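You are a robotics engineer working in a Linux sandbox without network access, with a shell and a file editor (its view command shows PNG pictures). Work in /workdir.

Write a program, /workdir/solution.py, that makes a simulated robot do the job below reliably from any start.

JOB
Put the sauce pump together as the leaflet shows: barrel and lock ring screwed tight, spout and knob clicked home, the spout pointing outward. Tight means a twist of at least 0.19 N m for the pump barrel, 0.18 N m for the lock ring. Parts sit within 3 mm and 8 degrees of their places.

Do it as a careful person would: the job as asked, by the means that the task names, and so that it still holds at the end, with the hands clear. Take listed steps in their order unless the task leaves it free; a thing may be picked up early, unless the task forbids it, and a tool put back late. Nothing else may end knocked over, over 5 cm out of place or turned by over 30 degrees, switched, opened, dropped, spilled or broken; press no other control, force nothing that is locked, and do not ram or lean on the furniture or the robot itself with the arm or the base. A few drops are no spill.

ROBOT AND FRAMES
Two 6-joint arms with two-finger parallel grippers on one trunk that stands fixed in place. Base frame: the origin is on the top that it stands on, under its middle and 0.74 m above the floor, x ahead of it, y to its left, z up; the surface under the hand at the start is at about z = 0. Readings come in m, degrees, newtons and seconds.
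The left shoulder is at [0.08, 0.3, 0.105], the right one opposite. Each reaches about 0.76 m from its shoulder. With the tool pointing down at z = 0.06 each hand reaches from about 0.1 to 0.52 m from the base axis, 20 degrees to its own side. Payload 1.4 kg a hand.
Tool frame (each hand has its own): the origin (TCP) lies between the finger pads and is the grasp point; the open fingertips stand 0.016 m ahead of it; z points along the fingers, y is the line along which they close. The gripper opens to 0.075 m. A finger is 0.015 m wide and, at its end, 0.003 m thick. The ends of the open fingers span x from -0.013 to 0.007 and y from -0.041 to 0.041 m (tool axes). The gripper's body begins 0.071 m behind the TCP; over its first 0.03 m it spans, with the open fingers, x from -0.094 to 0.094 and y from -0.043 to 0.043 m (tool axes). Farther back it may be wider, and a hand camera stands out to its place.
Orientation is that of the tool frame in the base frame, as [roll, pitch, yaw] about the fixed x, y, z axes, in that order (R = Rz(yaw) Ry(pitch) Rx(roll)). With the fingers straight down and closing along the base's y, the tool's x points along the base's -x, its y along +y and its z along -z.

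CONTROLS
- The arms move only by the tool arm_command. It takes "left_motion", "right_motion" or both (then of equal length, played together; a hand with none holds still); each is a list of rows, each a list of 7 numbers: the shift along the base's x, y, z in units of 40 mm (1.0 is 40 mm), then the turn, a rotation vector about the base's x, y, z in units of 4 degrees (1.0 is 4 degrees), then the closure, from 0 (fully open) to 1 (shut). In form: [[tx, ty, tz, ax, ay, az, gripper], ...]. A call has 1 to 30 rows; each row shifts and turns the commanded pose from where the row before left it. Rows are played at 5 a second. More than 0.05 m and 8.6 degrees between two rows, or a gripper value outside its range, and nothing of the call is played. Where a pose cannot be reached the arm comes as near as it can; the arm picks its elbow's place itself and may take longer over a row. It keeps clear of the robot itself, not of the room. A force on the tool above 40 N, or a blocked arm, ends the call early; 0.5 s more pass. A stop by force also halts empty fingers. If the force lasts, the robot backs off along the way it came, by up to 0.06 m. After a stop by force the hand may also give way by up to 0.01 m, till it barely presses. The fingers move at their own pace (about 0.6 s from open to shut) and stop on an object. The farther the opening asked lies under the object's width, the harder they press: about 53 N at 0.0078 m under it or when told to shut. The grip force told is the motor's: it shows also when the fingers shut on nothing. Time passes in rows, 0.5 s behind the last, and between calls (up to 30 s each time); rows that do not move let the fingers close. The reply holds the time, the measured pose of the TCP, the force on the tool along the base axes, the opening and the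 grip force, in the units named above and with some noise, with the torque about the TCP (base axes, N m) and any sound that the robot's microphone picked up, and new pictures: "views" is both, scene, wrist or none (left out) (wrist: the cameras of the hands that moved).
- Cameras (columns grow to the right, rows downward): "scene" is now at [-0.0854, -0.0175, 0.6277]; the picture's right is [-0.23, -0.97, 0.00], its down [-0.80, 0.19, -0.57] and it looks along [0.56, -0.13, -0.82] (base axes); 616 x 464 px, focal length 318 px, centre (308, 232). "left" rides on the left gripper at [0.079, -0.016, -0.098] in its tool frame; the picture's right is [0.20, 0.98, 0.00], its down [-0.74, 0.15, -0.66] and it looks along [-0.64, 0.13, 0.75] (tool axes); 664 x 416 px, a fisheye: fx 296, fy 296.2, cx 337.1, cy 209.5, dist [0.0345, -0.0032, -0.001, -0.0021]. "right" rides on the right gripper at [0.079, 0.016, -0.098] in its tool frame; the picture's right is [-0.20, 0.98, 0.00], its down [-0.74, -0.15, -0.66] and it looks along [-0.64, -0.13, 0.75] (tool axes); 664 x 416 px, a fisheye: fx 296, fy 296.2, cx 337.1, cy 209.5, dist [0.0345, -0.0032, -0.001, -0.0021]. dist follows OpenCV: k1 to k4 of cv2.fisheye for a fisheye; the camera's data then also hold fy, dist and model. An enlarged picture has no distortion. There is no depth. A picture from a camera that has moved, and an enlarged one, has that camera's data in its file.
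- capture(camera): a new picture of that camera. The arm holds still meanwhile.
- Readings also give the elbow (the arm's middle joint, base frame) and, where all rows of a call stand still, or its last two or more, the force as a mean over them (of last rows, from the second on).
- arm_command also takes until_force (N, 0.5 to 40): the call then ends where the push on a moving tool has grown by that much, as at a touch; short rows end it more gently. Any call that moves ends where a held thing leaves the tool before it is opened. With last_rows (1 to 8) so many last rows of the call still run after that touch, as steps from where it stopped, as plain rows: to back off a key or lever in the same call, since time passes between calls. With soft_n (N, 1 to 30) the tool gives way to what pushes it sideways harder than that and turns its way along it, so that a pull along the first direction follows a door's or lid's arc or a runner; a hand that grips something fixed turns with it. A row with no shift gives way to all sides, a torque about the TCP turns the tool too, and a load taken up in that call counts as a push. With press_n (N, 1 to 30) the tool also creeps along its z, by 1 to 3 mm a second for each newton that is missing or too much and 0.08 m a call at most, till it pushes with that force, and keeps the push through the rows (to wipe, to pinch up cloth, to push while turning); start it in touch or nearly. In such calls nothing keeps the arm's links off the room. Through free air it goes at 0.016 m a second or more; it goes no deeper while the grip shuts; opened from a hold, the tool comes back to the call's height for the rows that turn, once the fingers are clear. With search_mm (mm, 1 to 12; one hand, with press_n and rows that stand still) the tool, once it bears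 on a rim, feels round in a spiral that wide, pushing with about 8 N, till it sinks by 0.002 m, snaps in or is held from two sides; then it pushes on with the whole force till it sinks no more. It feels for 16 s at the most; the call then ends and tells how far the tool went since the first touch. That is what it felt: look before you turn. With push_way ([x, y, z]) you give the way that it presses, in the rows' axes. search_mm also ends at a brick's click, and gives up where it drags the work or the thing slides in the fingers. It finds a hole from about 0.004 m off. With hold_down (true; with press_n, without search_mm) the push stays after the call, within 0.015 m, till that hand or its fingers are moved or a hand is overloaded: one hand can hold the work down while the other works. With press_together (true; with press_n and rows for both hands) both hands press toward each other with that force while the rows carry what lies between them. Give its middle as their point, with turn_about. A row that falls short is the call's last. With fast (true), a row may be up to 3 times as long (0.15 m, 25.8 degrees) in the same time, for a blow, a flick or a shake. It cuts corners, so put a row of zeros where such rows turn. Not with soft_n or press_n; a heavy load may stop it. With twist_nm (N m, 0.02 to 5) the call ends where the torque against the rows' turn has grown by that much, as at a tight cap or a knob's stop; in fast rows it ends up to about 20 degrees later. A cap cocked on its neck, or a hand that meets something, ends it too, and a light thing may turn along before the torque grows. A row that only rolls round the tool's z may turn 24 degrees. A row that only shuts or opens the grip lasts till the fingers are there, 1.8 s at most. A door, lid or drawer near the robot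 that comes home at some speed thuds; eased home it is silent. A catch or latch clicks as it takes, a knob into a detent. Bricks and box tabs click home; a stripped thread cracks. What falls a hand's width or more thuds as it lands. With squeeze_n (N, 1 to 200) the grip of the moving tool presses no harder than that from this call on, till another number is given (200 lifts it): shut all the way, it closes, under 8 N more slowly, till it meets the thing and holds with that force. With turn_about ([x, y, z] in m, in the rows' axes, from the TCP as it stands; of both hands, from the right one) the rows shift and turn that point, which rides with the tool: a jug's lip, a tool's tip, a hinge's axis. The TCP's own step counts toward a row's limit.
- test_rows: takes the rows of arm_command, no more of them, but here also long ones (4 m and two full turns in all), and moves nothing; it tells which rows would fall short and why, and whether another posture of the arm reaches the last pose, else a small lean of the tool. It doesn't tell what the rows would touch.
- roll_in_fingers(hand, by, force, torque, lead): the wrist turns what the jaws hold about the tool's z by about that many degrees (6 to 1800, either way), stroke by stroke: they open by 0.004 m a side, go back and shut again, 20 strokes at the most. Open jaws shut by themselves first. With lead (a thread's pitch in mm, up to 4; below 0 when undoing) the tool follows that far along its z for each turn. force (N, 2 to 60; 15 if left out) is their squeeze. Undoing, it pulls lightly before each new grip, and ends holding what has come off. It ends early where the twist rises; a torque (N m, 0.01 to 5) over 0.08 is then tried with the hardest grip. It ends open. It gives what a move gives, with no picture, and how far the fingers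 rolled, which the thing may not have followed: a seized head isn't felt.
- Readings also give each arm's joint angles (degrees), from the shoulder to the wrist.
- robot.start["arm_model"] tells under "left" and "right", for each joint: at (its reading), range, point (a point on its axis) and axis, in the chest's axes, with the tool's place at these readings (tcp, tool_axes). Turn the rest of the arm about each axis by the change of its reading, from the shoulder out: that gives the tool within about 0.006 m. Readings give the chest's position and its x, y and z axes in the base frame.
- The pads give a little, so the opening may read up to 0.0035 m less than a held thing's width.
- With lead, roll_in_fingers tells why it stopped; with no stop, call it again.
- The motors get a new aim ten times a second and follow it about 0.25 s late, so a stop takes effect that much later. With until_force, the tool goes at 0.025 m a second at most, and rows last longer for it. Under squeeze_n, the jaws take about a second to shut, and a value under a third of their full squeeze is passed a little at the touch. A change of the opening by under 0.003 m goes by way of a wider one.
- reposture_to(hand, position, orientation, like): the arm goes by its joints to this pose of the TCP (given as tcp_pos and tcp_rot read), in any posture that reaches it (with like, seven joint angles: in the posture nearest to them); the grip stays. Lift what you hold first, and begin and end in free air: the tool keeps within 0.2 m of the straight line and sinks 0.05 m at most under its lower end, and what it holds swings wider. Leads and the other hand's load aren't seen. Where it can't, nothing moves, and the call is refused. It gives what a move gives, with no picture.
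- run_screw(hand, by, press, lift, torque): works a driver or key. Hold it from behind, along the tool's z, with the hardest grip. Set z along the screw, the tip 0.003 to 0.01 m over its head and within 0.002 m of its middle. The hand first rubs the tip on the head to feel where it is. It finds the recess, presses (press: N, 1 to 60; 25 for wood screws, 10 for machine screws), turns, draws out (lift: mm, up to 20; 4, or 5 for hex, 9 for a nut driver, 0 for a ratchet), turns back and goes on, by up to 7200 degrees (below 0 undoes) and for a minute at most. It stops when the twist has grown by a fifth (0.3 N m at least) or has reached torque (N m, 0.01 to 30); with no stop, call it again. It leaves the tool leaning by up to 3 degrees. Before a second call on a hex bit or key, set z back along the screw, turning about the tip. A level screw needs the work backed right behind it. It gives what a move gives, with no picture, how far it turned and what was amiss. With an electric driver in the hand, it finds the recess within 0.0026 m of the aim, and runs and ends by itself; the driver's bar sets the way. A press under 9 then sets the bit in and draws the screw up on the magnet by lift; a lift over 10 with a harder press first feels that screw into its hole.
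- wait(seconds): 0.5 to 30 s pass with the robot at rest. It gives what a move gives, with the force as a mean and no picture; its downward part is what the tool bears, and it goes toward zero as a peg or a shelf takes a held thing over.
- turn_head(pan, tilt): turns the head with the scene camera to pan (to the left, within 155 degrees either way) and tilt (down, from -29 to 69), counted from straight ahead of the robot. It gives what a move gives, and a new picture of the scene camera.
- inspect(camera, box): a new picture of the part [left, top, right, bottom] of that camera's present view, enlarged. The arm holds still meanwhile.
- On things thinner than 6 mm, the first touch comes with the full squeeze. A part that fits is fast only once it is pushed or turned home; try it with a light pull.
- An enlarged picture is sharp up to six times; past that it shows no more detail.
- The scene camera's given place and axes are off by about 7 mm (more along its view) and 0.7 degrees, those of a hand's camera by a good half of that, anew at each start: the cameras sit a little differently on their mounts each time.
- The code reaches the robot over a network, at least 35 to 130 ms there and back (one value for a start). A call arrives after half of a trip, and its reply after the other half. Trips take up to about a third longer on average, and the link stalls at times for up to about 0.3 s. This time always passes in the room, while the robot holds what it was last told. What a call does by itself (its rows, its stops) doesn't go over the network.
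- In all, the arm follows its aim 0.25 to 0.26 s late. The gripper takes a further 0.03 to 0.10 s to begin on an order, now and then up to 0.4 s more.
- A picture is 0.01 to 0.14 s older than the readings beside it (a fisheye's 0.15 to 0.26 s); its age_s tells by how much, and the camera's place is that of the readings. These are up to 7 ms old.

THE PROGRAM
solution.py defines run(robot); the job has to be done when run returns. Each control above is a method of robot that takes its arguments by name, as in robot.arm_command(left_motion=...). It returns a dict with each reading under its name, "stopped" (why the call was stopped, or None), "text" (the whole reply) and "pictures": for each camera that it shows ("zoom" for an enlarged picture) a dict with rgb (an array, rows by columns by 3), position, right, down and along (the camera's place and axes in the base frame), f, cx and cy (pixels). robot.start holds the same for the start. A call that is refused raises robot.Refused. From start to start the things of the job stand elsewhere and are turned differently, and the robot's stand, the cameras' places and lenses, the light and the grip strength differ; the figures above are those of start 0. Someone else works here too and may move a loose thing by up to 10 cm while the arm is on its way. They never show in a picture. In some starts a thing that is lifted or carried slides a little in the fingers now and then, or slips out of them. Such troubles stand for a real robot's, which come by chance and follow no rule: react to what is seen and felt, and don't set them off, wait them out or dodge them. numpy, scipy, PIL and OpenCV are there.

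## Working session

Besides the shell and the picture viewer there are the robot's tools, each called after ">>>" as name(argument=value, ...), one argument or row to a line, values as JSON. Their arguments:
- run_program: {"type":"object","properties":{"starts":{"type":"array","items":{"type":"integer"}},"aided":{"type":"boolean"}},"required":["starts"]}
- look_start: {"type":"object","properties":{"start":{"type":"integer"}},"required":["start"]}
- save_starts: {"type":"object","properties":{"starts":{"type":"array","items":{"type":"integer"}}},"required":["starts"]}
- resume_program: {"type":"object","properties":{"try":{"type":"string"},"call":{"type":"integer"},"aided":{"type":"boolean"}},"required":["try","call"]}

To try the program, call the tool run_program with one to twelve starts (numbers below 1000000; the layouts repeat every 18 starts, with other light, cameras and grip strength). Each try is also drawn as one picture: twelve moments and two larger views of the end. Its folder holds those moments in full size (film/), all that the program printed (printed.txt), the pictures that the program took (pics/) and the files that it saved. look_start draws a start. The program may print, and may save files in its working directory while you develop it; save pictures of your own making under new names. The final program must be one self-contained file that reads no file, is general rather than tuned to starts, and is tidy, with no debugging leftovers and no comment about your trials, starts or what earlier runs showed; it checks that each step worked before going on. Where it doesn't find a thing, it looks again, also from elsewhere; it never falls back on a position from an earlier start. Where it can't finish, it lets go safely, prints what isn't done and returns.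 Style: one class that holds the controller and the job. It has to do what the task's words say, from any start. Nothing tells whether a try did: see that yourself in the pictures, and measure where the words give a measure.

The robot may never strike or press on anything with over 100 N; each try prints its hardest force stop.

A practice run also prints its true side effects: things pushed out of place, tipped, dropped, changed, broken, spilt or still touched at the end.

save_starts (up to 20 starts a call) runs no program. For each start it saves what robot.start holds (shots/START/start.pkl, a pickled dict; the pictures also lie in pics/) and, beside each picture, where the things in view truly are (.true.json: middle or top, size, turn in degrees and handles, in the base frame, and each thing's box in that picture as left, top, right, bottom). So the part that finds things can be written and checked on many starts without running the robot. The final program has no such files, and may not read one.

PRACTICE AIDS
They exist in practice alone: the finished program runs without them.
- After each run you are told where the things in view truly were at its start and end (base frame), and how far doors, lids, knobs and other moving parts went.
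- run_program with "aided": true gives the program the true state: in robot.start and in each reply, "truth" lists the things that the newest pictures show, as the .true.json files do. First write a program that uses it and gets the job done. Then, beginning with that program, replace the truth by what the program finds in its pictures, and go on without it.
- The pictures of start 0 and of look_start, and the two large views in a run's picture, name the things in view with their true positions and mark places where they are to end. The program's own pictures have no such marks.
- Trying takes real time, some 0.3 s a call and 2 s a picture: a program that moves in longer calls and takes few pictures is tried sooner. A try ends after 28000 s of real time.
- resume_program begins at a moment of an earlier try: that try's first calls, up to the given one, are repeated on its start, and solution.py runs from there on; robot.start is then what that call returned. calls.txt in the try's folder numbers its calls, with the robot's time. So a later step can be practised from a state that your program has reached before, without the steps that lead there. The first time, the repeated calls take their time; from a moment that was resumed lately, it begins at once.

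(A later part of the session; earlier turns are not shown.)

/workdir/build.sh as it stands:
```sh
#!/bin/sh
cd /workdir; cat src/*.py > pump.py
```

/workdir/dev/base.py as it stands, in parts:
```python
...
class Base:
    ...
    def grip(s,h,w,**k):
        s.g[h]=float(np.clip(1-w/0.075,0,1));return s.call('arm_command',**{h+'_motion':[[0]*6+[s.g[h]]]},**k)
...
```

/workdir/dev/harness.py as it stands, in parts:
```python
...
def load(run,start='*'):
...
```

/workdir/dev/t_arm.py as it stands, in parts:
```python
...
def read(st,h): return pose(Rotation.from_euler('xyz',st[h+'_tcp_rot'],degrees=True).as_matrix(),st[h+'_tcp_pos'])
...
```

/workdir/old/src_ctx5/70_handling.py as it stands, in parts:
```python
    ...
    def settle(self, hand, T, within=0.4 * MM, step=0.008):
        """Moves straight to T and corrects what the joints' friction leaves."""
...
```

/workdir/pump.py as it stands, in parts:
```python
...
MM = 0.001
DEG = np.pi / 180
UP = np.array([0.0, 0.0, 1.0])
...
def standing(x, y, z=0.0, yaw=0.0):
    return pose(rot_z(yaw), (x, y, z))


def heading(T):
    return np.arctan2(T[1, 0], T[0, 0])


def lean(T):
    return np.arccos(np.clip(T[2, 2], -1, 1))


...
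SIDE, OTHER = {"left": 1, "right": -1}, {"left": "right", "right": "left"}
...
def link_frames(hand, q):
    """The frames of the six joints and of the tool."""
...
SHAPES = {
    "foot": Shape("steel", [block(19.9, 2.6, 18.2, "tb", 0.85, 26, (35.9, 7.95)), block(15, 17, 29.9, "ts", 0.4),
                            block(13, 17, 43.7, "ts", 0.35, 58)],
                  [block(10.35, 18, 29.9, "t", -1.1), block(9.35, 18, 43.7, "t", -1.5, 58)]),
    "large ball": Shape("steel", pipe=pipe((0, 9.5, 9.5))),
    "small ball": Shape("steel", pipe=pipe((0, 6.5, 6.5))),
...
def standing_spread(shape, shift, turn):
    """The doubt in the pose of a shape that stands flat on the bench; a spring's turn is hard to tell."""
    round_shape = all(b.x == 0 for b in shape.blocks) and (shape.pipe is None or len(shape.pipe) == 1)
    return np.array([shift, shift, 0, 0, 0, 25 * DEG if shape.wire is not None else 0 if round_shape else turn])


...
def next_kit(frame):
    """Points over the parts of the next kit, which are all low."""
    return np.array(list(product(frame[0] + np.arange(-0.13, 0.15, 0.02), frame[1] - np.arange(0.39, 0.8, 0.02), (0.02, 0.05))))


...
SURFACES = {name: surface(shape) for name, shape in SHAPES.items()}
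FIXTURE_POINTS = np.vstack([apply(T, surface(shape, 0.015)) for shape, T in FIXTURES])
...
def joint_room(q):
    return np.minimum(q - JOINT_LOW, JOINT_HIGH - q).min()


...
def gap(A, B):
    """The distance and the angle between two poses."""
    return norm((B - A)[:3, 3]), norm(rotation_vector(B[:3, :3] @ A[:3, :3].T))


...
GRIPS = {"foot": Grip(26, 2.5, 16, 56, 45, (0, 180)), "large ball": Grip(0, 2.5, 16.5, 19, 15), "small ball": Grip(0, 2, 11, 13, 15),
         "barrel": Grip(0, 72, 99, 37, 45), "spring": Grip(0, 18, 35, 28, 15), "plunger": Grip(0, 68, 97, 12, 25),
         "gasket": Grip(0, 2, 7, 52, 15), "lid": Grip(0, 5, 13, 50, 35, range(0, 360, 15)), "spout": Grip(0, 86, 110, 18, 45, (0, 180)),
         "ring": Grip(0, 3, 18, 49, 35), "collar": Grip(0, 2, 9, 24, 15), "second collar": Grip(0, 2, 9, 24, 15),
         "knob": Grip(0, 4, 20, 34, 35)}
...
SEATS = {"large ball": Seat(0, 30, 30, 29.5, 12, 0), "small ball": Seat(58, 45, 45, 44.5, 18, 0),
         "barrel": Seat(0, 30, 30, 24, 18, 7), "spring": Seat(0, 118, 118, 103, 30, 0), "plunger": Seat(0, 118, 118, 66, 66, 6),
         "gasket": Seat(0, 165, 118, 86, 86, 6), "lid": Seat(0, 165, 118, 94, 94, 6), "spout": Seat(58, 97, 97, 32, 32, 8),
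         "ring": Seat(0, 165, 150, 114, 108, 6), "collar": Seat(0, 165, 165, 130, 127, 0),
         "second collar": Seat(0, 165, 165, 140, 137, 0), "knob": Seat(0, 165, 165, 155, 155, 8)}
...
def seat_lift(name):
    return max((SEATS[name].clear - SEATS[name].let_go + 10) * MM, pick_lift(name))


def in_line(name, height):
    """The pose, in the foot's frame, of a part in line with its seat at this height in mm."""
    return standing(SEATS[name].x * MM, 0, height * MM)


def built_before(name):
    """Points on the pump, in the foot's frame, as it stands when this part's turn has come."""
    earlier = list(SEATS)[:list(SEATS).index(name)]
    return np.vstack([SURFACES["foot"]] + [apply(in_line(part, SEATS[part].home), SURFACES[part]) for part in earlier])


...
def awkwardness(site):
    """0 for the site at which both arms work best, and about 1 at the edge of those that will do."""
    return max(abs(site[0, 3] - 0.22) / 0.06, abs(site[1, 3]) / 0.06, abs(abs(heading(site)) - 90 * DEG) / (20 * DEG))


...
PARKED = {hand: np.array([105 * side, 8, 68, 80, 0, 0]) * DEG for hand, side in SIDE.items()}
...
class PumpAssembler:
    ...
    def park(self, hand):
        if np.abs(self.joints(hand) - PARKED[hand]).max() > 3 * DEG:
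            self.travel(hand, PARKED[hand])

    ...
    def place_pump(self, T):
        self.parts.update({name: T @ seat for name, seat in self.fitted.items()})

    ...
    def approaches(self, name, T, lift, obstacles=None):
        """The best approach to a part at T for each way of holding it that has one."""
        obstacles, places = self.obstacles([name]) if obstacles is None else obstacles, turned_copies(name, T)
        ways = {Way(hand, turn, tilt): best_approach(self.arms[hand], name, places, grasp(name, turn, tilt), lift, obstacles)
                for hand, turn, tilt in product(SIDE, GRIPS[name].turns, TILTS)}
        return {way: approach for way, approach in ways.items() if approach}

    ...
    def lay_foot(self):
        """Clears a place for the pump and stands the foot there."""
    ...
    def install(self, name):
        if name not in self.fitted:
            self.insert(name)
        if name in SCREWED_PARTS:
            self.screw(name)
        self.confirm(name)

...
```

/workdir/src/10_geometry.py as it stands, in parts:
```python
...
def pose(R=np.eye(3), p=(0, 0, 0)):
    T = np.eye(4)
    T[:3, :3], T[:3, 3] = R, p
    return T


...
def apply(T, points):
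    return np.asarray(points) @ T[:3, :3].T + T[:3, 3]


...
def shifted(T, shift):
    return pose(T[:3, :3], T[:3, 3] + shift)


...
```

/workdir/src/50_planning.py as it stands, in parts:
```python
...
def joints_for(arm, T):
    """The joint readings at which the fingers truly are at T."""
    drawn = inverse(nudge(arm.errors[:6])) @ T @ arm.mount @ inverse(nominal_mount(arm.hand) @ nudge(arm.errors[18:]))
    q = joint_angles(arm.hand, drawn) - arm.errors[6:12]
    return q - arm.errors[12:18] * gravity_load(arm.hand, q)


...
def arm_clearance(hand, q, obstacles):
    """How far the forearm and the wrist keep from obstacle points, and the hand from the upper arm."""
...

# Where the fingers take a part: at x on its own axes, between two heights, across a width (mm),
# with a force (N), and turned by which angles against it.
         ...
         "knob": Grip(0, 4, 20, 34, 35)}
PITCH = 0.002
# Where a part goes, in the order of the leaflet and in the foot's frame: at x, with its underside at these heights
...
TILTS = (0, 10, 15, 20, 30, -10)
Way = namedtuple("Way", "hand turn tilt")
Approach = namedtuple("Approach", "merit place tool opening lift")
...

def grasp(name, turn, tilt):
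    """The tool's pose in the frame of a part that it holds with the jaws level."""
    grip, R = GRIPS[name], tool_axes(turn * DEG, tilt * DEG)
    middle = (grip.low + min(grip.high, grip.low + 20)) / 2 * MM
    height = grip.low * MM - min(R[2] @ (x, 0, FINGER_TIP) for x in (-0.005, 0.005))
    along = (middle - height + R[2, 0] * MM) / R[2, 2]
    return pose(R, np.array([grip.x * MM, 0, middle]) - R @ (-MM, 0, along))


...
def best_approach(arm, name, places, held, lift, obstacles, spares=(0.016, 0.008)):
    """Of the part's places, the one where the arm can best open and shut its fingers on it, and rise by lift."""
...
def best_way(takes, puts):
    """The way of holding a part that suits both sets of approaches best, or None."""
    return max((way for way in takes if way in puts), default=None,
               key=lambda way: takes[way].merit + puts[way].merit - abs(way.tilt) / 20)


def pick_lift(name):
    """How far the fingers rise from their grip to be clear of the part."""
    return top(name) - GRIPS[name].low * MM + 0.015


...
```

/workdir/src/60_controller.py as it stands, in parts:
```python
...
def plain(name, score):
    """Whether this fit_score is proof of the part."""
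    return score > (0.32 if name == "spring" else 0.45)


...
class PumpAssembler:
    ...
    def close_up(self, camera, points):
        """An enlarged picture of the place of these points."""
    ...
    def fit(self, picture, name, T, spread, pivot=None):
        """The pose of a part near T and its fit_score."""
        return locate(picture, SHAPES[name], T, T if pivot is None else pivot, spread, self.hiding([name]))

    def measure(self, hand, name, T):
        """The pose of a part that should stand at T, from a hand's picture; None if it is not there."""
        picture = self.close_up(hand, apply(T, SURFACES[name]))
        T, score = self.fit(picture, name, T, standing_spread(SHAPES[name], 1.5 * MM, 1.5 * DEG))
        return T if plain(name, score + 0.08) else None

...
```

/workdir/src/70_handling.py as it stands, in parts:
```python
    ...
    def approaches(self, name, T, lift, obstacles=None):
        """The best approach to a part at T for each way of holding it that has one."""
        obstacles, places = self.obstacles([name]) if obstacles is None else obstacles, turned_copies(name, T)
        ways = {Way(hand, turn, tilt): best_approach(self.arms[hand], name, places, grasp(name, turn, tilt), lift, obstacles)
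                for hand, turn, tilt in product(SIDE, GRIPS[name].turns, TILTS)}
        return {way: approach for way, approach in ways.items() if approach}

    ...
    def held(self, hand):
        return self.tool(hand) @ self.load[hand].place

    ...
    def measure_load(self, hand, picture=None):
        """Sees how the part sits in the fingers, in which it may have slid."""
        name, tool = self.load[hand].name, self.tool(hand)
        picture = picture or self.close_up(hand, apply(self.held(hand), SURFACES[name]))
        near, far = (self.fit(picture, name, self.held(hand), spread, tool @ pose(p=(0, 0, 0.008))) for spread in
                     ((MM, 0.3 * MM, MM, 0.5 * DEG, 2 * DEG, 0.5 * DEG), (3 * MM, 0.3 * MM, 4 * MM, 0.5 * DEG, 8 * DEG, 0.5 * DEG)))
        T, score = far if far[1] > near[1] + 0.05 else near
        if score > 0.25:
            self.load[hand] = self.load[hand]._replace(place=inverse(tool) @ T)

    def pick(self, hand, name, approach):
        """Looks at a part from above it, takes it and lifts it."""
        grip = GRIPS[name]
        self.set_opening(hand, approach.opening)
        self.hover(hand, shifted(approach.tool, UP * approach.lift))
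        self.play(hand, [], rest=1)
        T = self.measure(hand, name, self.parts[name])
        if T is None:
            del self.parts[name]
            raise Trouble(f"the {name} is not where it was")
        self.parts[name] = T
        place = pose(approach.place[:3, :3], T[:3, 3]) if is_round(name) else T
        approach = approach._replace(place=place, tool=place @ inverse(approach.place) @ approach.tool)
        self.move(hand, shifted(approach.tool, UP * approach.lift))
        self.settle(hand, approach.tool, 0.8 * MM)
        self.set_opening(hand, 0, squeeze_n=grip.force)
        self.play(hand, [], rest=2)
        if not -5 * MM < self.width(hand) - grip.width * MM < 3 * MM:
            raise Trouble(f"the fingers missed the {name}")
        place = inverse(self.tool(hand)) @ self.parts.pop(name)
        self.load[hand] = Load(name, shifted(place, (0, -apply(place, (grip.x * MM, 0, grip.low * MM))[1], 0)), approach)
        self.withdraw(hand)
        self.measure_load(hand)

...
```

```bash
        """Turns the hand about the upright line through axis; tells how far it turned."""
        start, count, about = self.tool(hand), int(abs(angle) / step) + 1, standing(*axis[:2])
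        self.play(hand, [joints_for(self.arms[hand], about @ standing(0, 0, 0, angle * share) @ inverse(about) @ start)
                         for share in np.arange(1, count + 1) / count], rest=2, **options)
        return wrapped(heading(self.tool(hand)) - heading(start) - angle / 2) + angle / 2

    def sweep(self, hand, name, tilt):
        """The longest range of turns through which the hand can screw the part: its start and its length in degrees."""
        arm, obstacles, opening = self.arms[hand], self.obstacles([name]), GRIPS[name].width * MM + 0.009
        free = []
        for turn in range(0, 360, 10):
            tool = standing(*self.parts[name][:3, 3]) @ grasp(name, turn, tilt)
            q, high = joints_for(arm, tool), obstacles[obstacles[:, 2] > tool[2, 3] - 0.018]
            free.append(joint_room(q) > 4 * DEG and abs(q[5]) < 100 * DEG and hand_clearance(hand, tool, opening, high) > 6 * MM
                        and arm_clearance(hand, q, obstacles) > 0.012)
        lengths = [next((k for k in range(19) if not free[(first - k) % 36]), 19) - 1 for first in range(36)]
        first = int(np.argmax(lengths))
        return first * 10, lengths[first] * 10

    def regrip(self, hand, name, turn, tilt):
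        """Sees where the pump has got to, and shuts the open fingers on one of its parts."""
        focus = self.parts[name][:3, 3]
        self.fit_pump(self.view_work(hand, focus), focus, (2 * MM, 2 * MM, 0.3 * MM, 0.1 * DEG, 0.1 * DEG, 2 * DEG))
        self.site = standing(*self.parts["foot"][:2, 3], 0, heading(self.parts["foot"]))
        self.settle(hand, standing(*self.parts[name][:3, 3]) @ grasp(name, turn, tilt), 0.8 * MM)
        self.set_opening(hand, 0, squeeze_n=GRIPS[name].force)
        self.play(hand, [], rest=2)
        if not -5 * MM < self.width(hand) - GRIPS[name].width * MM < 3 * MM:
            raise Trouble(f"the fingers missed the {name}")

    def screw(self, name):
        """Screws a part that rests on its thread down in quick strokes. Once it is snug, a slow stroke tightens it,
        while the hand bears down so that the pump does not turn on the bench."""
        ways = [(hand, tilt, *self.sweep(hand, name, tilt)) for hand in SIDE for tilt in (0, 5, 10, 15)]
        hand, tilt, first, length = max(ways, key=lambda way: way[3] - 4 * way[1])
        if length < 50:
            raise Trouble(f"no hand has room to turn the {name}")
        opening, turn, snug = GRIPS[name].width * MM + 0.009, first, False
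        self.set_opening(hand, opening + 0.004)
        self.hover(hand, standing(*self.parts[name][:3, 3] + UP * 0.012) @ grasp(name, first, tilt))
        for _ in range(6 + 1300 // length):
            self.regrip(hand, name, turn, tilt)
            span, step, push, twist = (45, 2, 20, 0.33) if snug else (length, 7, 7, 0.15)
            axis = self.parts[name][:3, 3]
            self.play(hand, [], rest=4, press_n=push, push_way=DOWN)
            turned = -self.turn(hand, axis, -span * DEG, step * DEG, press_n=push, push_way=DOWN, twist_nm=twist) / DEG
            stopped = bool(self.state["stopped"])
            self.fitted[name] = in_line(name, max(self.fitted[name][2, 3] / MM - PITCH / MM * turned / 360, SEATS[name].home))
            self.set_opening(hand, opening)
            if snug and stopped:
                self.fitted[name] = in_line(name, SEATS[name].home)
                return self.withdraw(hand)
            snug, was = stopped, turn - turned
            turn = first - (length - 45) / 2 * snug
            self.turn(hand, axis, (turn - was) * DEG, 8 * DEG)
        raise Trouble(f"the {name} does not come tight")
E
cat > src/90_job.py <<'E'

    # ------------------------------------------------------------ the job

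    def choose_site(self):
        """The place for the pump that takes the least clearing, and to which the spout can be brought."""
        def effort(site):
            blockers = [name for name, T in self.parts.items() if name != "foot" and hinders(name, T, site)]
            fixed = "stand" in blockers or "spout" in blockers or awkwardness(site) > 1.01
            return 100 * fixed + len(blockers) + 0.7 * (site is not self.parts["foot"]) + 0.8 * awkwardness(site)

        takes = self.approaches("spout", self.parts["spout"], pick_lift("spout"), self.surroundings)
        for site in sorted(SITES + [self.parts["foot"]], key=effort)[:60]:
            obstacles = np.vstack([self.surroundings, apply(site, built_before("spout"))])
            if best_way(takes, self.approaches("spout", site @ in_line("spout", SEATS["spout"].let_go), seat_lift("spout"), obstacles)):
                return site
        raise Trouble("there is no place to build the pump")

    def lay_foot(self):
        """Clears a place for the pump and stands the foot there."""
        for name in SEARCH_ORDER:
            if name not in self.parts:
                self.search(name)
        self.site = self.choose_site()
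        stays = self.site is self.parts["foot"]
        for name in SEATS:
            if hinders(name, self.parts[name], self.site):
                self.set_aside(name)
        if not stays:
            self.set_down(*self.fetch("foot", self.site, pick_lift("foot")))
        self.site, self.fitted = self.parts["foot"], {"foot": np.eye(4)}
        self.see_pump()

    def confirm(self, name):
        """Sees that a part sits at its place in the pump."""
        picture, home = self.see_pump(), self.site @ in_line(name, SEATS[name].home)
        if name in INNER_PARTS:
            return
        T, score = self.fit(picture, name, self.parts[name], (0.3 * MM, 0.3 * MM, 2 * MM, DEG, DEG, 0 if is_round(name) else 2 * DEG))
        shift, turn = gap(T, home)
        if score < 0.35 or shift > 2.5 * MM or (lean(T) if is_round(name) else turn) > 6 * DEG:
            raise Trouble(f"the {name} does not sit right")

    def install(self, name):
        if name not in self.fitted:
            self.insert(name)
        if name in SCREWED_PARTS:
            self.screw(name)
        self.confirm(name)

    def clear_hands(self):
        """Puts back what a hand holds, lets go of all else and parks the arms."""
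        for hand in SIDE:
            if self.load[hand]:
                self.withdraw(hand)
                self.set_down(hand, self.load[hand].source)
            elif not self.opening[hand]:
                self.set_opening(hand, self.width(hand) + 0.012)
            self.withdraw(hand)
        for hand in SIDE:
            self.park(hand)

    def persist(self, step, *arguments):
        """Does a step; after trouble, looks at the whole bench anew and tries again. Tells whether it worked."""
        for tries in range(TRIES):
            try:
                if tries:
                    self.clear_hands()
                if tries and self.spots is not None:
                    self.take_stock(mosaic(*self.tiles()))
                if tries and self.fitted:
                    self.see_pump()
                step(*arguments)
                return True
            except Trouble as trouble:
                print(f"Trouble: {trouble}.")
        return False

    def assemble(self):
        steps = [("finding the parts", self.survey)] + [(f"calibrating the {hand} arm", self.calibrate, hand) for hand in SIDE]
        steps += [("placing the foot", self.lay_foot)] + [(f"fitting the {name}", self.install, name) for name in SEATS]
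        while steps and self.persist(*steps[0][1:]):
            steps.pop(0)
        try:
            self.clear_hands()
        except Trouble as trouble:
            print(f"The arms are not parked: {trouble}.")
        print("Not done: " + ", ".join(step[0] for step in steps) + "." if steps else "The pump is put together.")


def run(robot):
    PumpAssembler(robot).assemble()
E
./build.sh && python3 -c "import pump" && wc -l pump.py && python3 -m pyflakes pump.py 2>&1 | head
```

```text
1817 pump.py
python3.13: No module named pyflakes
```

```bash
cd /workdir && (python3 dev/t_find.py 1 2 3 4 5 6 > tmp/f1.txt & python3 dev/t_find.py 7 8 9 10 11 12 > tmp/f2.txt; wait); cat tmp/f1.txt tmp/f2.txt | cut -c1-260
cat > dev/fake.py <<'E'
"""offline planning test: kinematic stand-in for the robot"""
import sys,time,pickle;sys.path[:0]=['/workdir','/workdir/dev']
from pump import *
np.set_printoptions(precision=2,suppress=True,linewidth=220)
class R: start={'stopped':None};Refused=KeyError
class Fake(PumpAssembler):
    def __init__(s,W,walls,fr):
        PumpAssembler.__init__(s,R);s.q={h:PARKED[h].copy() for h in SIDE};s.parts=dict(W);s.frame=fr;s.log=[];s.rows=0
        s.surroundings=np.vstack([FIXTURE_POINTS,walls,next_kit(fr)]);s.name=None
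    def reading(s,h): return link_frames(h,s.q[h])[-1]
    def width(s,h): return s.opening[h] or GRIPS[s.name].width*MM
    def play(s,h,path,rest=0,**o):
        s.rows+=len(path)
        for q in path:
            if joint_room(q)<-.3*DEG: s.log.append(f'!limit {s.name} {q/DEG}');break
        if path: s.q[h]=path[-1]
        s.state={'stopped':'twist' if 'twist_nm' in o else None}
    def measure(s,h,n,T): return T
    def measure_load(s,*a): pass
    def view_work(s,*a): pass
    def fit_pump(s,*a): s.place_pump(s.site)
    def see_pump(s):
        for h in SIDE: s.park(h)
    def confirm(s,n): s.see_pump()
    def search(s,n):
        s.parts[n]=standing(.45,.25);s.log.append('search '+n)
    def pick(s,h,n,a):
        s.name=n;s.log.append(f'{n[:8]}:{h[0]}{180-lean(a.tool)/DEG:.0f}/{a.merit:.1f}');PumpAssembler.pick(s,h,n,a)
    def hover_load(s,h,a):
        s.log[-1]+=f'>{a.merit:.1f}';PumpAssembler.hover_load(s,h,a)
    def set_down(s,h,a):
        PumpAssembler.set_down(s,h,a);s.log[-1]+=f' ASIDE{a.place[:2,3]}'
    def sweep(s,h,n,t):
        r=PumpAssembler.sweep(s,h,n,t);s.best=max(s.best,r[1]);return r
    def screw(s,n):
        s.name=n;s.best=0;PumpAssembler.screw(s,n);s.log.append(f'screw{s.best}')
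def test(k,W,walls,fr):
    j=Fake(W,walls,fr);t=time.process_time()
    try:
        j.lay_foot();j.log.append(f'SITE{j.site[:2,3]}{heading(j.site)/DEG:.0f}')
        for n in SEATS: j.install(n)
    except Trouble as e: j.log.append(f'TROUBLE {e}')
    print(k,f'cpu{time.process_time()-t:.0f} rows{j.rows}',' | '.join(j.log),flush=True)
if __name__=='__main__':
    for k in sys.argv[1:]: test(k,*pickle.load(open(f'/workdir/tmp/world{k}.pkl','rb')))
E
python3 dev/fake.py 2
```

```text
1 lid:0.88 stand:0.78(1.8) spout:0.72(1.5) barrel:0.61 foot:0.73 plunger:0.79 gasket:0.93 knob:0.78 ring:0.52 collar:0.89 second :0.88 spring:0.43 large b:0.72 small b:0.77 ??[ 0.203 -0.133] 34
2 lid:0.90 stand:0.80 spout:0.76 barrel:0.63 foot:0.69 plunger:0.77 gasket:0.94 knob:0.74 ring:0.56 collar:0.88 second :0.86 spring:0.53(1.5) large b:0.60 small b:0.74 33
3 lid:0.88 stand:0.78 spout:0.71 barrel:0.67 foot:0.70 plunger:0.75 gasket:0.93 knob:0.77 ring:0.53 collar:0.89 second :0.84 spring:0.53 large b:0.57 small b:0.80 33
4 lid:0.88 stand:0.77 spout:0.66 barrel:0.65 foot:0.65 plunger:0.79 gasket:0.95 knob:0.77 ring:0.54 collar:0.88 second :0.86 spring:0.44(1.9) large b:0.42 small b:0.80 31
5 lid:0.86 stand:0.79 spout:0.62 barrel:0.63 foot:0.61 plunger:0.73 gasket:0.95 knob:0.76 ring:0.60 collar:0.92 second :0.83 spring:0.37(2.4) large b:0.87 small b:0.27 WRONG[0.481 0.322][0.336 0.17 ] 27
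6 lid:0.90 stand:0.80 spout:0.62 barrel:0.67 foot:0.68 plunger:0.72 gasket:0.95 knob:0.78 ring:0.57 collar:0.87 second :0.86 spring:0.44 large b:0.83 small b:0.72 28
7 lid:0.91 stand:0.71 spout:0.67 barrel:0.73 foot:0.62 plunger:0.78 gasket:0.92 knob:0.84 ring:0.55 collar:0.85 second :0.82 spring:0.39(5.4) large b:0.72 small b:0.62(2.6) 37
8 lid:0.89 stand:0.81 spout:0.72 barrel:0.72 foot:0.58 plunger:0.74 gasket:0.95 knob:0.78 ring:0.59 collar:0.93 second :0.81 spring:0.48 large b:0.68 small b:0.87 ??[0.227 0.103] 32
9 lid:0.86 stand:0.77(1.8) spout:0.55(1.3) barrel:0.68 foot:0.64 plunger:0.74 gasket:0.92 knob:0.74 ring:0.54 collar:0.90 second :0.88 spring:0.50(1.2) large b:0.69 small b:0.72 ??[ 0.123 -0.026] 32
10 lid:0.88 stand:0.76 spout:0.75 barrel:0.65 foot:0.72 plunger:0.68 gasket:0.94 knob:0.75 ring:0.54 collar:0.86 second :0.82 spring:0.44 large b:0.60 small b:0.84 32
11 lid:0.88 stand:0.75 spout:0.73 barrel:0.70 foot:0.70 plunger:0.72 gasket:0.94 knob:0.74 ring:0.56 collar:0.88 second :0.87 spring:0.43(1.6) large b:0.93 small b:0.85 ??[ 0.129 -0.091] 27
12 lid:0.91 stand:0.79(1.2) spout:0.66 barrel:0.70 foot:0.66 plunger:0.68 gasket:0.94 knob:0.83 ring:0.58 collar:0.87 second :0.82 spring:0.51(1.6) large b:0.94 small b:0.98 ??[ 0.206 -0.024] 27
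2 cpu16 rows1830 foot:l0/2.9>2.6 ASIDE[0.3  0.12] | foot:l0/2.7>2.9 ASIDE[0.18 0.02] | SITE[0.18 0.02]90 | large ba:r0/3.0>1.7 | small ba:l0/3.0>1.9 | barrel:l10/2.9>3.0 | screw180 | spring:l10/2.9>1.8 | plunger:l20/3.0>2.9 | gasket:l15/3.0>1.7 | lid:r15/2.8>1.9 | spout:r18/2.9>2.4 | ring:r15/3.0>2.2 | screw180 | TROUBLE no hand can bring the collar to its place
```

```bash
cd /workdir && cat > dev/t_map.py <<'E'
from fake import *
j=Fake({},np.zeros((0,3)),np.array([.35,0,0,.268,.568]))
names=sys.argv[1].split(',')
for yaw in map(int,sys.argv[2:]):
  for x in (.16,.2,.24,.28):
    out=[]
    for y in (.06,0,-.06):
        site=standing(x,y,0,yaw*DEG);o=[]
        for n in names:
            A=j.approaches(n,site@in_line(n,SEATS[n].let_go),seat_lift(n),np.vstack([FIXTURE_POINTS,apply(site,built_before(n))]))
            for h in SIDE:
                B={w:a for w,a in A.items() if w.hand==h}
                w=max(B,key=lambda w:B[w].merit-abs(w.tilt)/20,default=None)
                o.append('----' if w is None else f'{w.tilt:2d}:{B[w].merit*10:.0f}')
            o.append('')
        out.append(' '.join(o))
    print(yaw,x,' | '.join(out),flush=True)
E
cd dev; (python3 t_map.py 'spout,collar,second collar,knob' 90 70 110 > ../tmp/f1.txt & python3 t_map.py 'spout,collar,second collar,knob' -90 -70 -110 > ../tmp/f2.txt; wait); cat ../tmp/f1.txt ../tmp/f2.txt; grep -h "pump 0" ../runs/034_start0/printed.txt | tail -2; grep -h "tilt" ../runs/034_start0/printed.txt
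```

```text
90 0.16 15:21 30:29  15:19 20:21  15:20 20:21  20:28 20:28  | 20:27 20:27  15:20 15:20  15:20 15:20  20:29 20:29  | 20:28 20:28  20:21 15:19  20:21 15:20  20:28 20:29 
90 0.2 15:20 30:28  15:20 20:20  15:20 20:21  20:29 20:26  | 20:26 20:25  15:19 15:19  15:19 15:19  20:28 20:29  | 20:27 20:27  20:20 15:20  20:21 15:20  20:26 20:29 
90 0.24 15:19 30:28  15:20 20:21  15:20 20:21  20:29 20:25  | 20:24 30:28  15:18 15:18  15:19 15:19  20:29 20:29  | 20:25 20:25  20:21 15:20  20:21 15:20  20:25 20:29 
90 0.28 20:20 30:25  15:20 20:19  15:20 20:19  20:29 30:29  | 20:22 30:27  20:21 20:21  20:21 20:21  20:27 20:28  | 30:27 30:27  20:19 15:20  20:19 15:20  30:29 20:29 
70 0.16 20:18 30:30  15:20 20:20  15:20 20:21  20:29 20:27  | 15:19 20:28  15:20 15:20  15:20 15:20  20:29 20:29  | 20:22 20:30  20:21 15:20  20:21 15:20  20:27 20:29 
70 0.2 30:17 30:30  15:20 20:21  15:20 20:21  20:29 20:27  | 20:19 20:27  15:20 15:19  15:20 15:19  20:29 20:29  | 30:26 20:29  20:21 15:20  20:21 15:20  20:27 20:29 
70 0.24 ---- 30:30  15:20 20:20  15:20 20:20  20:29 20:25  | 30:20 20:24  15:18 15:18  15:19 15:18  20:29 20:29  | 30:23 20:28  20:21 15:20  20:21 15:20  20:25 20:29 
70 0.28 ---- 30:29  15:19 20:18  15:20 20:19  20:29 30:29  | 30:17 30:29  20:21 20:21  20:21 20:21  20:28 20:28  | 30:18 20:25  20:18 15:19  20:19 15:19  30:29 20:29 
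110 0.16 20:27 30:27  15:20 20:21  15:20 20:21  20:29 20:28  | 20:30 20:23  15:20 15:20  15:20 15:20  20:29 20:29  | 20:30 20:25  20:20 15:20  20:21 15:20  20:27 20:29 
110 0.2 20:27 30:27  15:20 20:21  15:20 20:21  20:29 20:27  | 20:30 30:27  15:19 15:20  15:19 15:20  20:29 20:29  | 20:30 20:23  20:21 15:20  20:21 15:20  20:27 20:29 
110 0.24 20:27 30:23  15:20 20:21  15:20 20:21  20:29 20:25  | 20:29 30:26  15:18 15:18  15:18 15:19  20:29 20:29  | 20:29 30:26  20:20 15:20  20:20 15:20  20:25 20:29 
110 0.28 20:26 ----  15:19 20:18  15:19 20:19  20:28 30:29  | 20:28 30:22  20:21 20:21  20:21 20:21  20:28 20:27  | 20:28 30:22  20:18 15:19  20:19 15:20  30:29 20:29 
-90 0.16 20:28 20:28  15:19 20:21  15:20 20:21  20:28 20:28  | 20:27 20:27  15:20 15:20  15:20 15:20  20:29 20:29  | 30:29 15:21  20:21 15:19  20:21 15:20  20:28 20:29 
-90 0.2 20:27 20:27  15:20 20:20  15:20 20:21  20:29 20:26  | 20:25 20:26  15:19 15:19  15:19 15:19  20:28 20:29  | 30:28 15:20  20:20 15:20  20:21 15:20  20:26 20:29 
-90 0.24 20:25 20:25  15:20 20:21  15:20 20:21  20:29 20:25  | 30:28 20:24  15:18 15:18  15:19 15:19  20:29 20:29  | 30:28 15:19  20:21 15:20  20:21 15:20  20:25 20:29 
-90 0.28 30:27 30:27  15:20 20:19  15:20 20:19  20:29 30:29  | 30:27 20:22  20:21 20:21  20:21 20:21  20:27 20:28  | 30:25 20:20  20:19 15:20  20:19 15:20  30:29 20:29 
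-70 0.16 20:30 20:22  15:20 20:21  15:20 20:21  20:29 20:28  | 20:28 15:19  15:20 15:20  15:20 15:20  20:29 20:29  | 30:30 20:18  20:20 15:20  20:21 15:20  20:27 20:29 
-70 0.2 20:29 30:26  15:20 20:21  15:20 20:21  20:29 20:27  | 20:27 20:19  15:19 15:20  15:19 15:20  20:29 20:29  | 30:30 30:17  20:21 15:20  20:21 15:20  20:27 20:29 
-70 0.24 20:28 30:23  15:20 20:21  15:20 20:21  20:29 20:25  | 20:24 30:20  15:18 15:18  15:18 15:19  20:29 20:29  | 30:30 ----  20:20 15:20  20:20 15:20  20:25 20:29 
-70 0.28 20:25 30:18  15:19 20:18  15:19 20:19  20:28 30:29  | 30:29 30:17  20:21 20:21  20:21 20:21  20:28 20:27  | 30:29 ----  20:18 15:19  20:19 15:20  30:29 20:29 
-110 0.16 20:25 20:30  15:20 20:20  15:20 20:21  20:29 20:27  | 20:23 20:30  15:20 15:20  15:20 15:20  20:29 20:29  | 30:27 20:27  20:21 15:20  20:21 15:20  20:27 20:29 
-110 0.2 20:23 20:30  15:20 20:21  15:20 20:21  20:29 20:27  | 30:27 20:30  15:20 15:19  15:20 15:19  20:29 20:29  | 30:27 20:27  20:21 15:20  20:21 15:20  20:27 20:29 
-110 0.24 30:26 20:29  15:20 20:20  15:20 20:20  20:29 20:25  | 30:26 20:29  15:18 15:18  15:19 15:18  20:29 20:29  | 30:23 20:27  20:21 15:20  20:21 15:20  20:25 20:29 
-110 0.28 30:22 20:28  15:19 20:18  15:20 20:19  20:29 30:29  | 30:22 20:28  20:21 20:21  20:21 20:21  20:28 20:28  | ---- 20:26  20:18 15:19  20:19 15:19  30:29 20:29 
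collar right tilt 15.0 merit [2.99 2.01]
second collar right tilt 15.0 merit [2.99 2.08]
knob right tilt 15.0 merit [2.96 2.59]
```

```bash
cd /workdir && python3 - <<'E'
p='dev/fake.py';s=open(p).read()
s=s.replace("        for h in SIDE: s.park(h)\n","        for h in SIDE: s.park(h)\n        s.place_pump(s.site)\n")
open(p,'w').write(s)
p='src/90_job.py';s=open(p).read()
s=s.replace("""            return 100 * fixed + len(blockers) + 0.7 * (site is not self.parts["foot"]) + 0.8 * awkwardness(site)
""","""            shift, turn = gap(site, self.parts["foot"])
            return 100 * fixed + len(blockers) + 0.7 * (shift > 0) + (turn / np.pi) ** 2 + 0.8 * awkwardness(site)
""")
open(p,'w').write(s)
p='src/60_controller.py';s=open(p).read()
s=s.replace('''    def measure(self, hand, name, T):
        """The pose of a part that should stand at T, from a hand's picture; None if it is not there."""
        picture = self.close_up(hand, apply(T, SURFACES[name]))
        T, score = self.fit(picture, name, T, standing_spread(SHAPES[name], 1.5 * MM, 1.5 * DEG))
''','''    def fit_widely(self, picture, name, T, spread, pivot=None):
        """As fit, but takes a pose several times as far off if that is clearly better."""
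        near, far = (self.fit(picture, name, T, times * np.array(spread), pivot) for times in (1, 3.5))
        return far if far[1] > near[1] + 0.05 else near

    def measure(self, hand, name, T):
        """The pose of a part that should stand at T, from a hand's picture; None if it is not there."""
        picture = self.close_up(hand, apply(T, SURFACES[name]))
        T, score = self.fit_widely(picture, name, T, standing_spread(SHAPES[name], 1.5 * MM, 1.5 * DEG))
''')
s=s.replace('''    return score > (0.32 if name == "spring" else 0.45)''','''    return score > {"spring": 0.32, "large ball": 0.4, "small ball": 0.4}.get(name, 0.45)''')
open(p,'w').write(s)
p='src/70_handling.py';s=open(p).read()
a=s.index("        near, far = (self.fit(picture, name, self.held(hand)");b=s.index("        if score > 0.25:")
s=s[:a]+'''        spread = (MM, 0.2 * MM, MM, 0.3 * DEG, 2 * DEG, 0.3 * DEG)
        T, score = self.fit_widely(picture, name, self.held(hand), spread, tool @ pose(p=(0, 0, 0.008)))
'''+s[b:]
open(p,'w').write(s)
E
./build.sh; (python3 dev/fake.py 1 2 3 4 5 6 > tmp/f1.txt 2>&1 & python3 dev/fake.py 7 8 9 10 11 12 > tmp/f2.txt 2>&1; wait); cat tmp/f1.txt tmp/f2.txt
```

```text
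1 cpu4 rows155 ring:l0/3.0>3.0 ASIDE[0.24 0.12] | ring:l0/3.0>3.0 ASIDE[0.24 0.18] | ring:l0/3.0>3.0 ASIDE[0.24 0.12] | TROUBLE no hand gets at the foot
2 cpu23 rows2247 foot:l0/2.9>2.6 ASIDE[0.3  0.12] | foot:l0/2.7>2.9 ASIDE[0.18 0.02] | SITE[0.18 0.02]90 | large ba:r0/3.0>1.7 | small ba:l0/3.0>1.9 | barrel:l10/2.9>3.0 | screw180 | spring:l10/2.9>2.4 | plunger:l20/3.0>2.9 | gasket:l15/3.0>1.7 | lid:r15/2.8>1.9 | spout:r18/2.9>2.4 | ring:r15/3.0>2.2 | screw180 | collar:l10/2.7>1.5 | second c:r15/2.7>1.9 | knob:r20/3.0>2.9
3 cpu13 rows605 gasket:r0/3.0>3.0 ASIDE[ 0.3  -0.24] | foot:l0/2.4>3.0 ASIDE[ 0.16 -0.06] | SITE[ 0.16 -0.06]110 | large ba:r0/3.0>1.8 | small ba:l0/3.0>1.9 | barrel:l10/2.9>2.9 | TROUBLE the left arm finds no free way
4 cpu15 rows571 collar:r0/3.0>2.6 ASIDE[ 0.36 -0.09] | second c:l0/3.0>3.0 ASIDE[0.21 0.15] | SITE[ 0.25 -0.01]73 | large ba:r0/2.8>1.8 | small ba:r0/2.6>1.5 | barrel:l10/3.0>3.0 | TROUBLE the left arm finds no free way
5 cpu26 rows2269 collar:r0/3.0>3.0 ASIDE[ 0.24 -0.12] | foot:l0/2.6>2.9 ASIDE[0.22 0.  ] | SITE[0.22 0.  ]90 | large ba:l0/2.9>1.8 | spring:l10/2.9>3.0 ASIDE[0.33 0.09] | small ba:l0/3.0>1.9 | barrel:l10/3.0>3.0 | screw180 | spring:l10/3.0>2.3 | plunger:l20/3.0>2.9 | gasket:r15/2.7>1.7 | lid:l20/2.4>1.6 | spout:r18/2.8>2.3 | ring:l15/3.0>2.3 | screw180 | collar:r15/2.8>1.9 | second c:l20/3.0>2.1 | knob:r20/2.8>2.9
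6 cpu19 rows2067 foot:r0/2.7>2.9 ASIDE[0.24 0.  ] | SITE[0.24 0.  ]90 | large ba:r0/2.9>1.8 | small ba:r0/3.0>1.5 | barrel:l10/3.0>3.0 | screw180 | spring:r15/3.0>2.5 | plunger:l20/3.0>2.9 | gasket:l20/2.7>1.9 | lid:r20/2.6>2.1 | spout:r28/2.8>2.8 | ring:l20/3.0>2.5 | screw180 | collar:r15/2.7>1.8 | second c:r15/3.0>1.9 | knob:l20/3.0>2.9
7 cpu26 rows2223 foot:r0/2.8>2.9 ASIDE[0.22 0.  ] | SITE[0.22 0.  ]90 | large ba:r0/3.0>1.8 | small ba:r0/3.0>1.6 | barrel:l10/3.0>3.0 | screw180 | spring:l10/3.0>2.3 | plunger:r20/3.0>2.9 | gasket:r15/3.0>1.7 | lid:r0/2.5>2.8 ASIDE[ 0.33 -0.09] | lid:r20/2.9>2.2 | spout:r18/2.8>2.3 | ring:r15/3.0>2.3 | screw180 | collar:r15/3.0>1.9 | second c:r15/2.9>1.9 | knob:l20/2.9>2.9
8 cpu31 rows2482 collar:r0/3.0>3.0 ASIDE[ 0.36 -0.06] | foot:l0/2.9>2.6 ASIDE[0.27 0.15] | foot:r20/3.0>2.8 ASIDE[ 0.2  -0.04] | SITE[ 0.2  -0.04]90 | ring:r0/3.0>3.0 ASIDE[ 0.21 -0.18] | large ba:r0/2.9>1.8 | small ba:r0/2.7>1.8 | barrel:l10/3.0>2.9 | screw180 | spring:r10/2.9>2.5 | plunger:r20/3.0>3.0 | gasket:r15/3.0>1.8 | lid:l15/2.2>1.2 | spout:r18/3.0>2.6 | ring:r15/2.9>2.4 | screw180 | collar:r15/3.0>2.0 | second c:r15/3.0>2.0 | knob:r20/1.9>2.9
9 cpu21 rows2104 foot:r0/2.9>2.9 ASIDE[0.22 0.  ] | SITE[0.22 0.  ]90 | large ba:r0/2.9>1.8 | small ba:l0/2.9>1.9 | barrel:l10/3.0>3.0 | screw180 | spring:r10/2.0>1.7 | plunger:l20/3.0>2.9 | gasket:l15/3.0>1.7 | lid:l20/2.4>1.1 | spout:r18/3.0>2.3 | ring:l15/2.8>2.3 | screw180 | collar:r15/3.0>1.9 | second c:r15/2.9>1.9 | knob:r20/3.0>2.9
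10 cpu26 rows2417 barrel:l0/3.0>3.0 ASIDE[0.3  0.18] | foot:r0/1.9>2.6 ASIDE[ 0.27 -0.24] | foot:r0/2.7>2.8 ASIDE[0.16 0.06] | SITE[0.16 0.06]70 | large ba:l10/2.8>1.8 | small ba:r15/3.0>1.9 | barrel:l0/3.0>2.5 | screw180 | spring:l10/2.9>2.5 | plunger:l20/2.8>2.9 | gasket:l15/2.8>1.7 | lid:r20/2.4>1.5 | spout:r28/2.8>3.0 | ring:r15/2.1>2.0 | screw180 | collar:r20/2.6>2.0 | second c:l20/3.0>2.1 | knob:r20/2.8>2.7
11 cpu11 rows505 foot:l0/2.8>3.0 ASIDE[ 0.16 -0.04] | SITE[ 0.16 -0.04]110 | large ba:r0/2.6>1.8 | small ba:l0/3.0>1.9 | barrel:l15/3.0>3.0 | TROUBLE the left arm finds no free way
12 cpu9 rows608 second c:l0/3.0>2.9 ASIDE[0.27 0.21] | foot:l0/2.7>2.8 ASIDE[0.26 0.02] | SITE[0.26 0.02]70 | large ba:r0/2.7>1.8 | small ba:l0/3.0>1.9 | barrel:l10/3.0>3.0 | screw180 | TROUBLE the left arm finds no free way
```

```bash
cd /workdir && python3 - <<'E'
p='src/50_planning.py';s=open(p).read()
a=s.index('# Where the fingers take a part');b=s.index('PITCH = 0.002')
s=s[:a]+'''# Where the fingers take a part: between two heights, across a width (mm), with a force (N), turned against it by one
# of some angles, and at one of some x on its own axes, of which the first is the best.
Grip = namedtuple("Grip", "low high width force turns xs", defaults=((0,), (0,)))
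GRIPS = {"foot": Grip(2.5, 16, 56, 45, (0, 180), (26, 2, 50)), "large ball": Grip(2.5, 16.5, 19, 15), "small ball": Grip(2, 11, 13, 15),
         "barrel": Grip(72, 99, 37, 45), "spring": Grip(18, 35, 28, 15), "plunger": Grip(68, 97, 12, 25),
         "gasket": Grip(2, 7, 52, 15), "lid": Grip(5, 13, 50, 35, range(0, 360, 15)), "spout": Grip(86, 110, 18, 45, (0, 180)),
         "ring": Grip(3, 18, 49, 35), "collar": Grip(2, 9, 24, 15), "second collar": Grip(2, 9, 24, 15), "knob": Grip(4, 20, 34, 35)}
'''+s[b:]
s=s.replace('Way = namedtuple("Way", "hand turn tilt")','Way = namedtuple("Way", "hand turn tilt hold")')
s=s.replace("def grasp(name, turn, tilt):","def grasp(name, turn, tilt, hold=0):")
s=s.replace("np.array([grip.x * MM, 0, middle])","np.array([grip.xs[hold] * MM, 0, middle])")
s=s.replace("puts[way].merit - abs(way.tilt) / 20)","puts[way].merit - abs(way.tilt) / 20 - 2 * bool(way.hold))")
open(p,'w').write(s)
p='src/70_handling.py';s=open(p).read()
s=s.replace('''        ways = {Way(hand, turn, tilt): best_approach(self.arms[hand], name, places, grasp(name, turn, tilt), lift, obstacles)
                for hand, turn, tilt in product(SIDE, GRIPS[name].turns, TILTS)}
''','''        ways = {way: best_approach(self.arms[way.hand], name, places, grasp(name, *way[1:]), lift, obstacles)
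                for way in map(Way._make, product(SIDE, GRIPS[name].turns, TILTS, range(len(GRIPS[name].xs))))}
''')
s=s.replace("(grip.x * MM, 0, grip.low * MM)","(grip.xs[0] * MM, 0, grip.low * MM)")
open(p,'w').write(s)
p='src/80_fitting.py';s=open(p).read()
s=s.replace("""                        and arm_clearance(hand, q, obstacles) > 0.012)
""","""                        and joint_room(joints_for(arm, shifted(tool, UP * pick_lift(name)))) > 0 and arm_clearance(hand, q, obstacles) > 0.012)
""")
s=s.replace("self.parts[name][:3, 3] + UP * 0.012)","self.parts[name][:3, 3] + UP * pick_lift(name))")
s=s.replace("""        self.settle(hand, standing(*self.parts[name][:3, 3]) @ grasp(name, turn, tilt), 0.8 * MM)
""","""        self.settle(hand, standing(*self.parts[name][:3, 3]) @ grasp(name, turn, tilt), 0.8 * MM)
""")
open(p,'w').write(s)
p='src/90_job.py';s=open(p).read()
s=s.replace("key=effort)[:60]:","key=effort):")
s=s.replace("""            return 100 * fixed + len""","""            return 100 * fixed + len""")
open(p,'w').write(s)
E
./build.sh; (python3 dev/fake.py 1 3 4 > tmp/f1.txt 2>&1 & python3 dev/fake.py 11 12 2 > tmp/f2.txt 2>&1; wait); cat tmp/f1.txt tmp/f2.txt
```

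```text
1 cpu21 rows2347 foot:r0/1.9>2.8 ASIDE[0.24 0.03] | foot:l0/2.8>2.9 ASIDE[ 0.16 -0.06] | SITE[ 0.16 -0.06]70 | large ba:r0/2.7>1.8 | small ba:r0/3.0>1.9 | barrel:l10/3.0>2.9 | screw180 | spring:l15/3.0>2.5 | plunger:l20/3.0>2.7 | gasket:l20/2.8>1.8 | lid:l20/2.4>1.7 | spout:r18/2.6>3.0 | ring:r15/2.7>2.3 | screw180 | collar:r15/2.9>2.0 | second c:r15/3.0>2.0 | knob:r20/2.9>2.9
3 cpu24 rows2367 gasket:r0/3.0>3.0 ASIDE[ 0.3  -0.24] | foot:l0/2.4>3.0 ASIDE[ 0.16 -0.06] | SITE[ 0.16 -0.06]110 | large ba:r0/3.0>1.8 | small ba:l0/3.0>1.9 | barrel:l10/2.9>2.9 | screw180 | spring:r10/3.0>2.5 | plunger:l20/3.0>2.7 | gasket:r15/3.0>1.7 | lid:l20/2.4>2.1 | spout:r18/2.8>2.5 | ring:l20/2.9>2.4 | screw180 | collar:l20/2.9>2.0 | second c:l20/3.0>2.1 | knob:r20/3.0>2.9
4 cpu25 rows2313 collar:r0/3.0>2.6 ASIDE[ 0.36 -0.09] | second c:l0/3.0>3.0 ASIDE[0.21 0.15] | SITE[ 0.25 -0.01]73 | large ba:r0/2.8>1.8 | small ba:r0/2.6>1.5 | barrel:l10/3.0>3.0 | screw180 | spring:l15/3.0>2.5 | plunger:l20/3.0>2.8 | gasket:r20/3.0>1.9 | lid:l0/2.9>2.9 ASIDE[0.33 0.15] | lid:l20/2.0>1.0 | spout:r18/2.8>2.4 | ring:r15/2.8>2.2 | screw180 | collar:r20/2.9>2.1 | second c:r15/3.0>1.9 | knob:r20/2.8>2.9
11 cpu20 rows2184 foot:l0/2.8>3.0 ASIDE[ 0.16 -0.04] | SITE[ 0.16 -0.04]110 | large ba:r0/2.6>1.8 | small ba:l0/3.0>1.9 | barrel:l15/3.0>3.0 | screw180 | spring:l15/3.0>2.6 | plunger:r20/3.0>3.0 | gasket:l20/3.0>1.9 | lid:l20/2.4>1.6 | spout:r18/2.8>2.5 | ring:r15/2.5>2.4 | screw180 | collar:r10/2.8>1.6 | second c:r15/3.0>2.0 | knob:r20/3.0>2.9
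12 cpu25 rows2139 second c:l0/3.0>2.9 ASIDE[0.27 0.21] | foot:l0/2.7>2.8 ASIDE[0.26 0.02] | SITE[0.26 0.02]70 | large ba:r0/2.7>1.8 | small ba:l0/3.0>1.9 | barrel:l10/3.0>3.0 | screw180 | spring:r15/3.0>2.5 | plunger:l20/2.8>2.9 | gasket:l15/3.0>1.6 | lid:l15/2.6>1.9 | spout:r28/2.7>2.9 | ring:r30/2.9>2.4 | screw180 | collar:r20/2.8>2.1 | second c:l15/2.9>1.9 | knob:l20/3.0>2.9
2 cpu24 rows2272 foot:l0/2.9>2.6 ASIDE[0.3  0.12] | foot:l0/2.7>2.9 ASIDE[0.18 0.02] | SITE[0.18 0.02]90 | large ba:r0/3.0>1.7 | small ba:l0/3.0>1.9 | barrel:l10/2.9>3.0 | screw180 | spring:l10/2.9>2.4 | plunger:l20/3.0>2.9 | gasket:l15/3.0>1.7 | lid:r15/2.8>1.9 | spout:r18/2.9>2.4 | ring:r15/3.0>2.2 | screw180 | collar:l10/2.7>1.5 | second c:r15/2.7>1.9 | knob:r20/3.0>2.9
```

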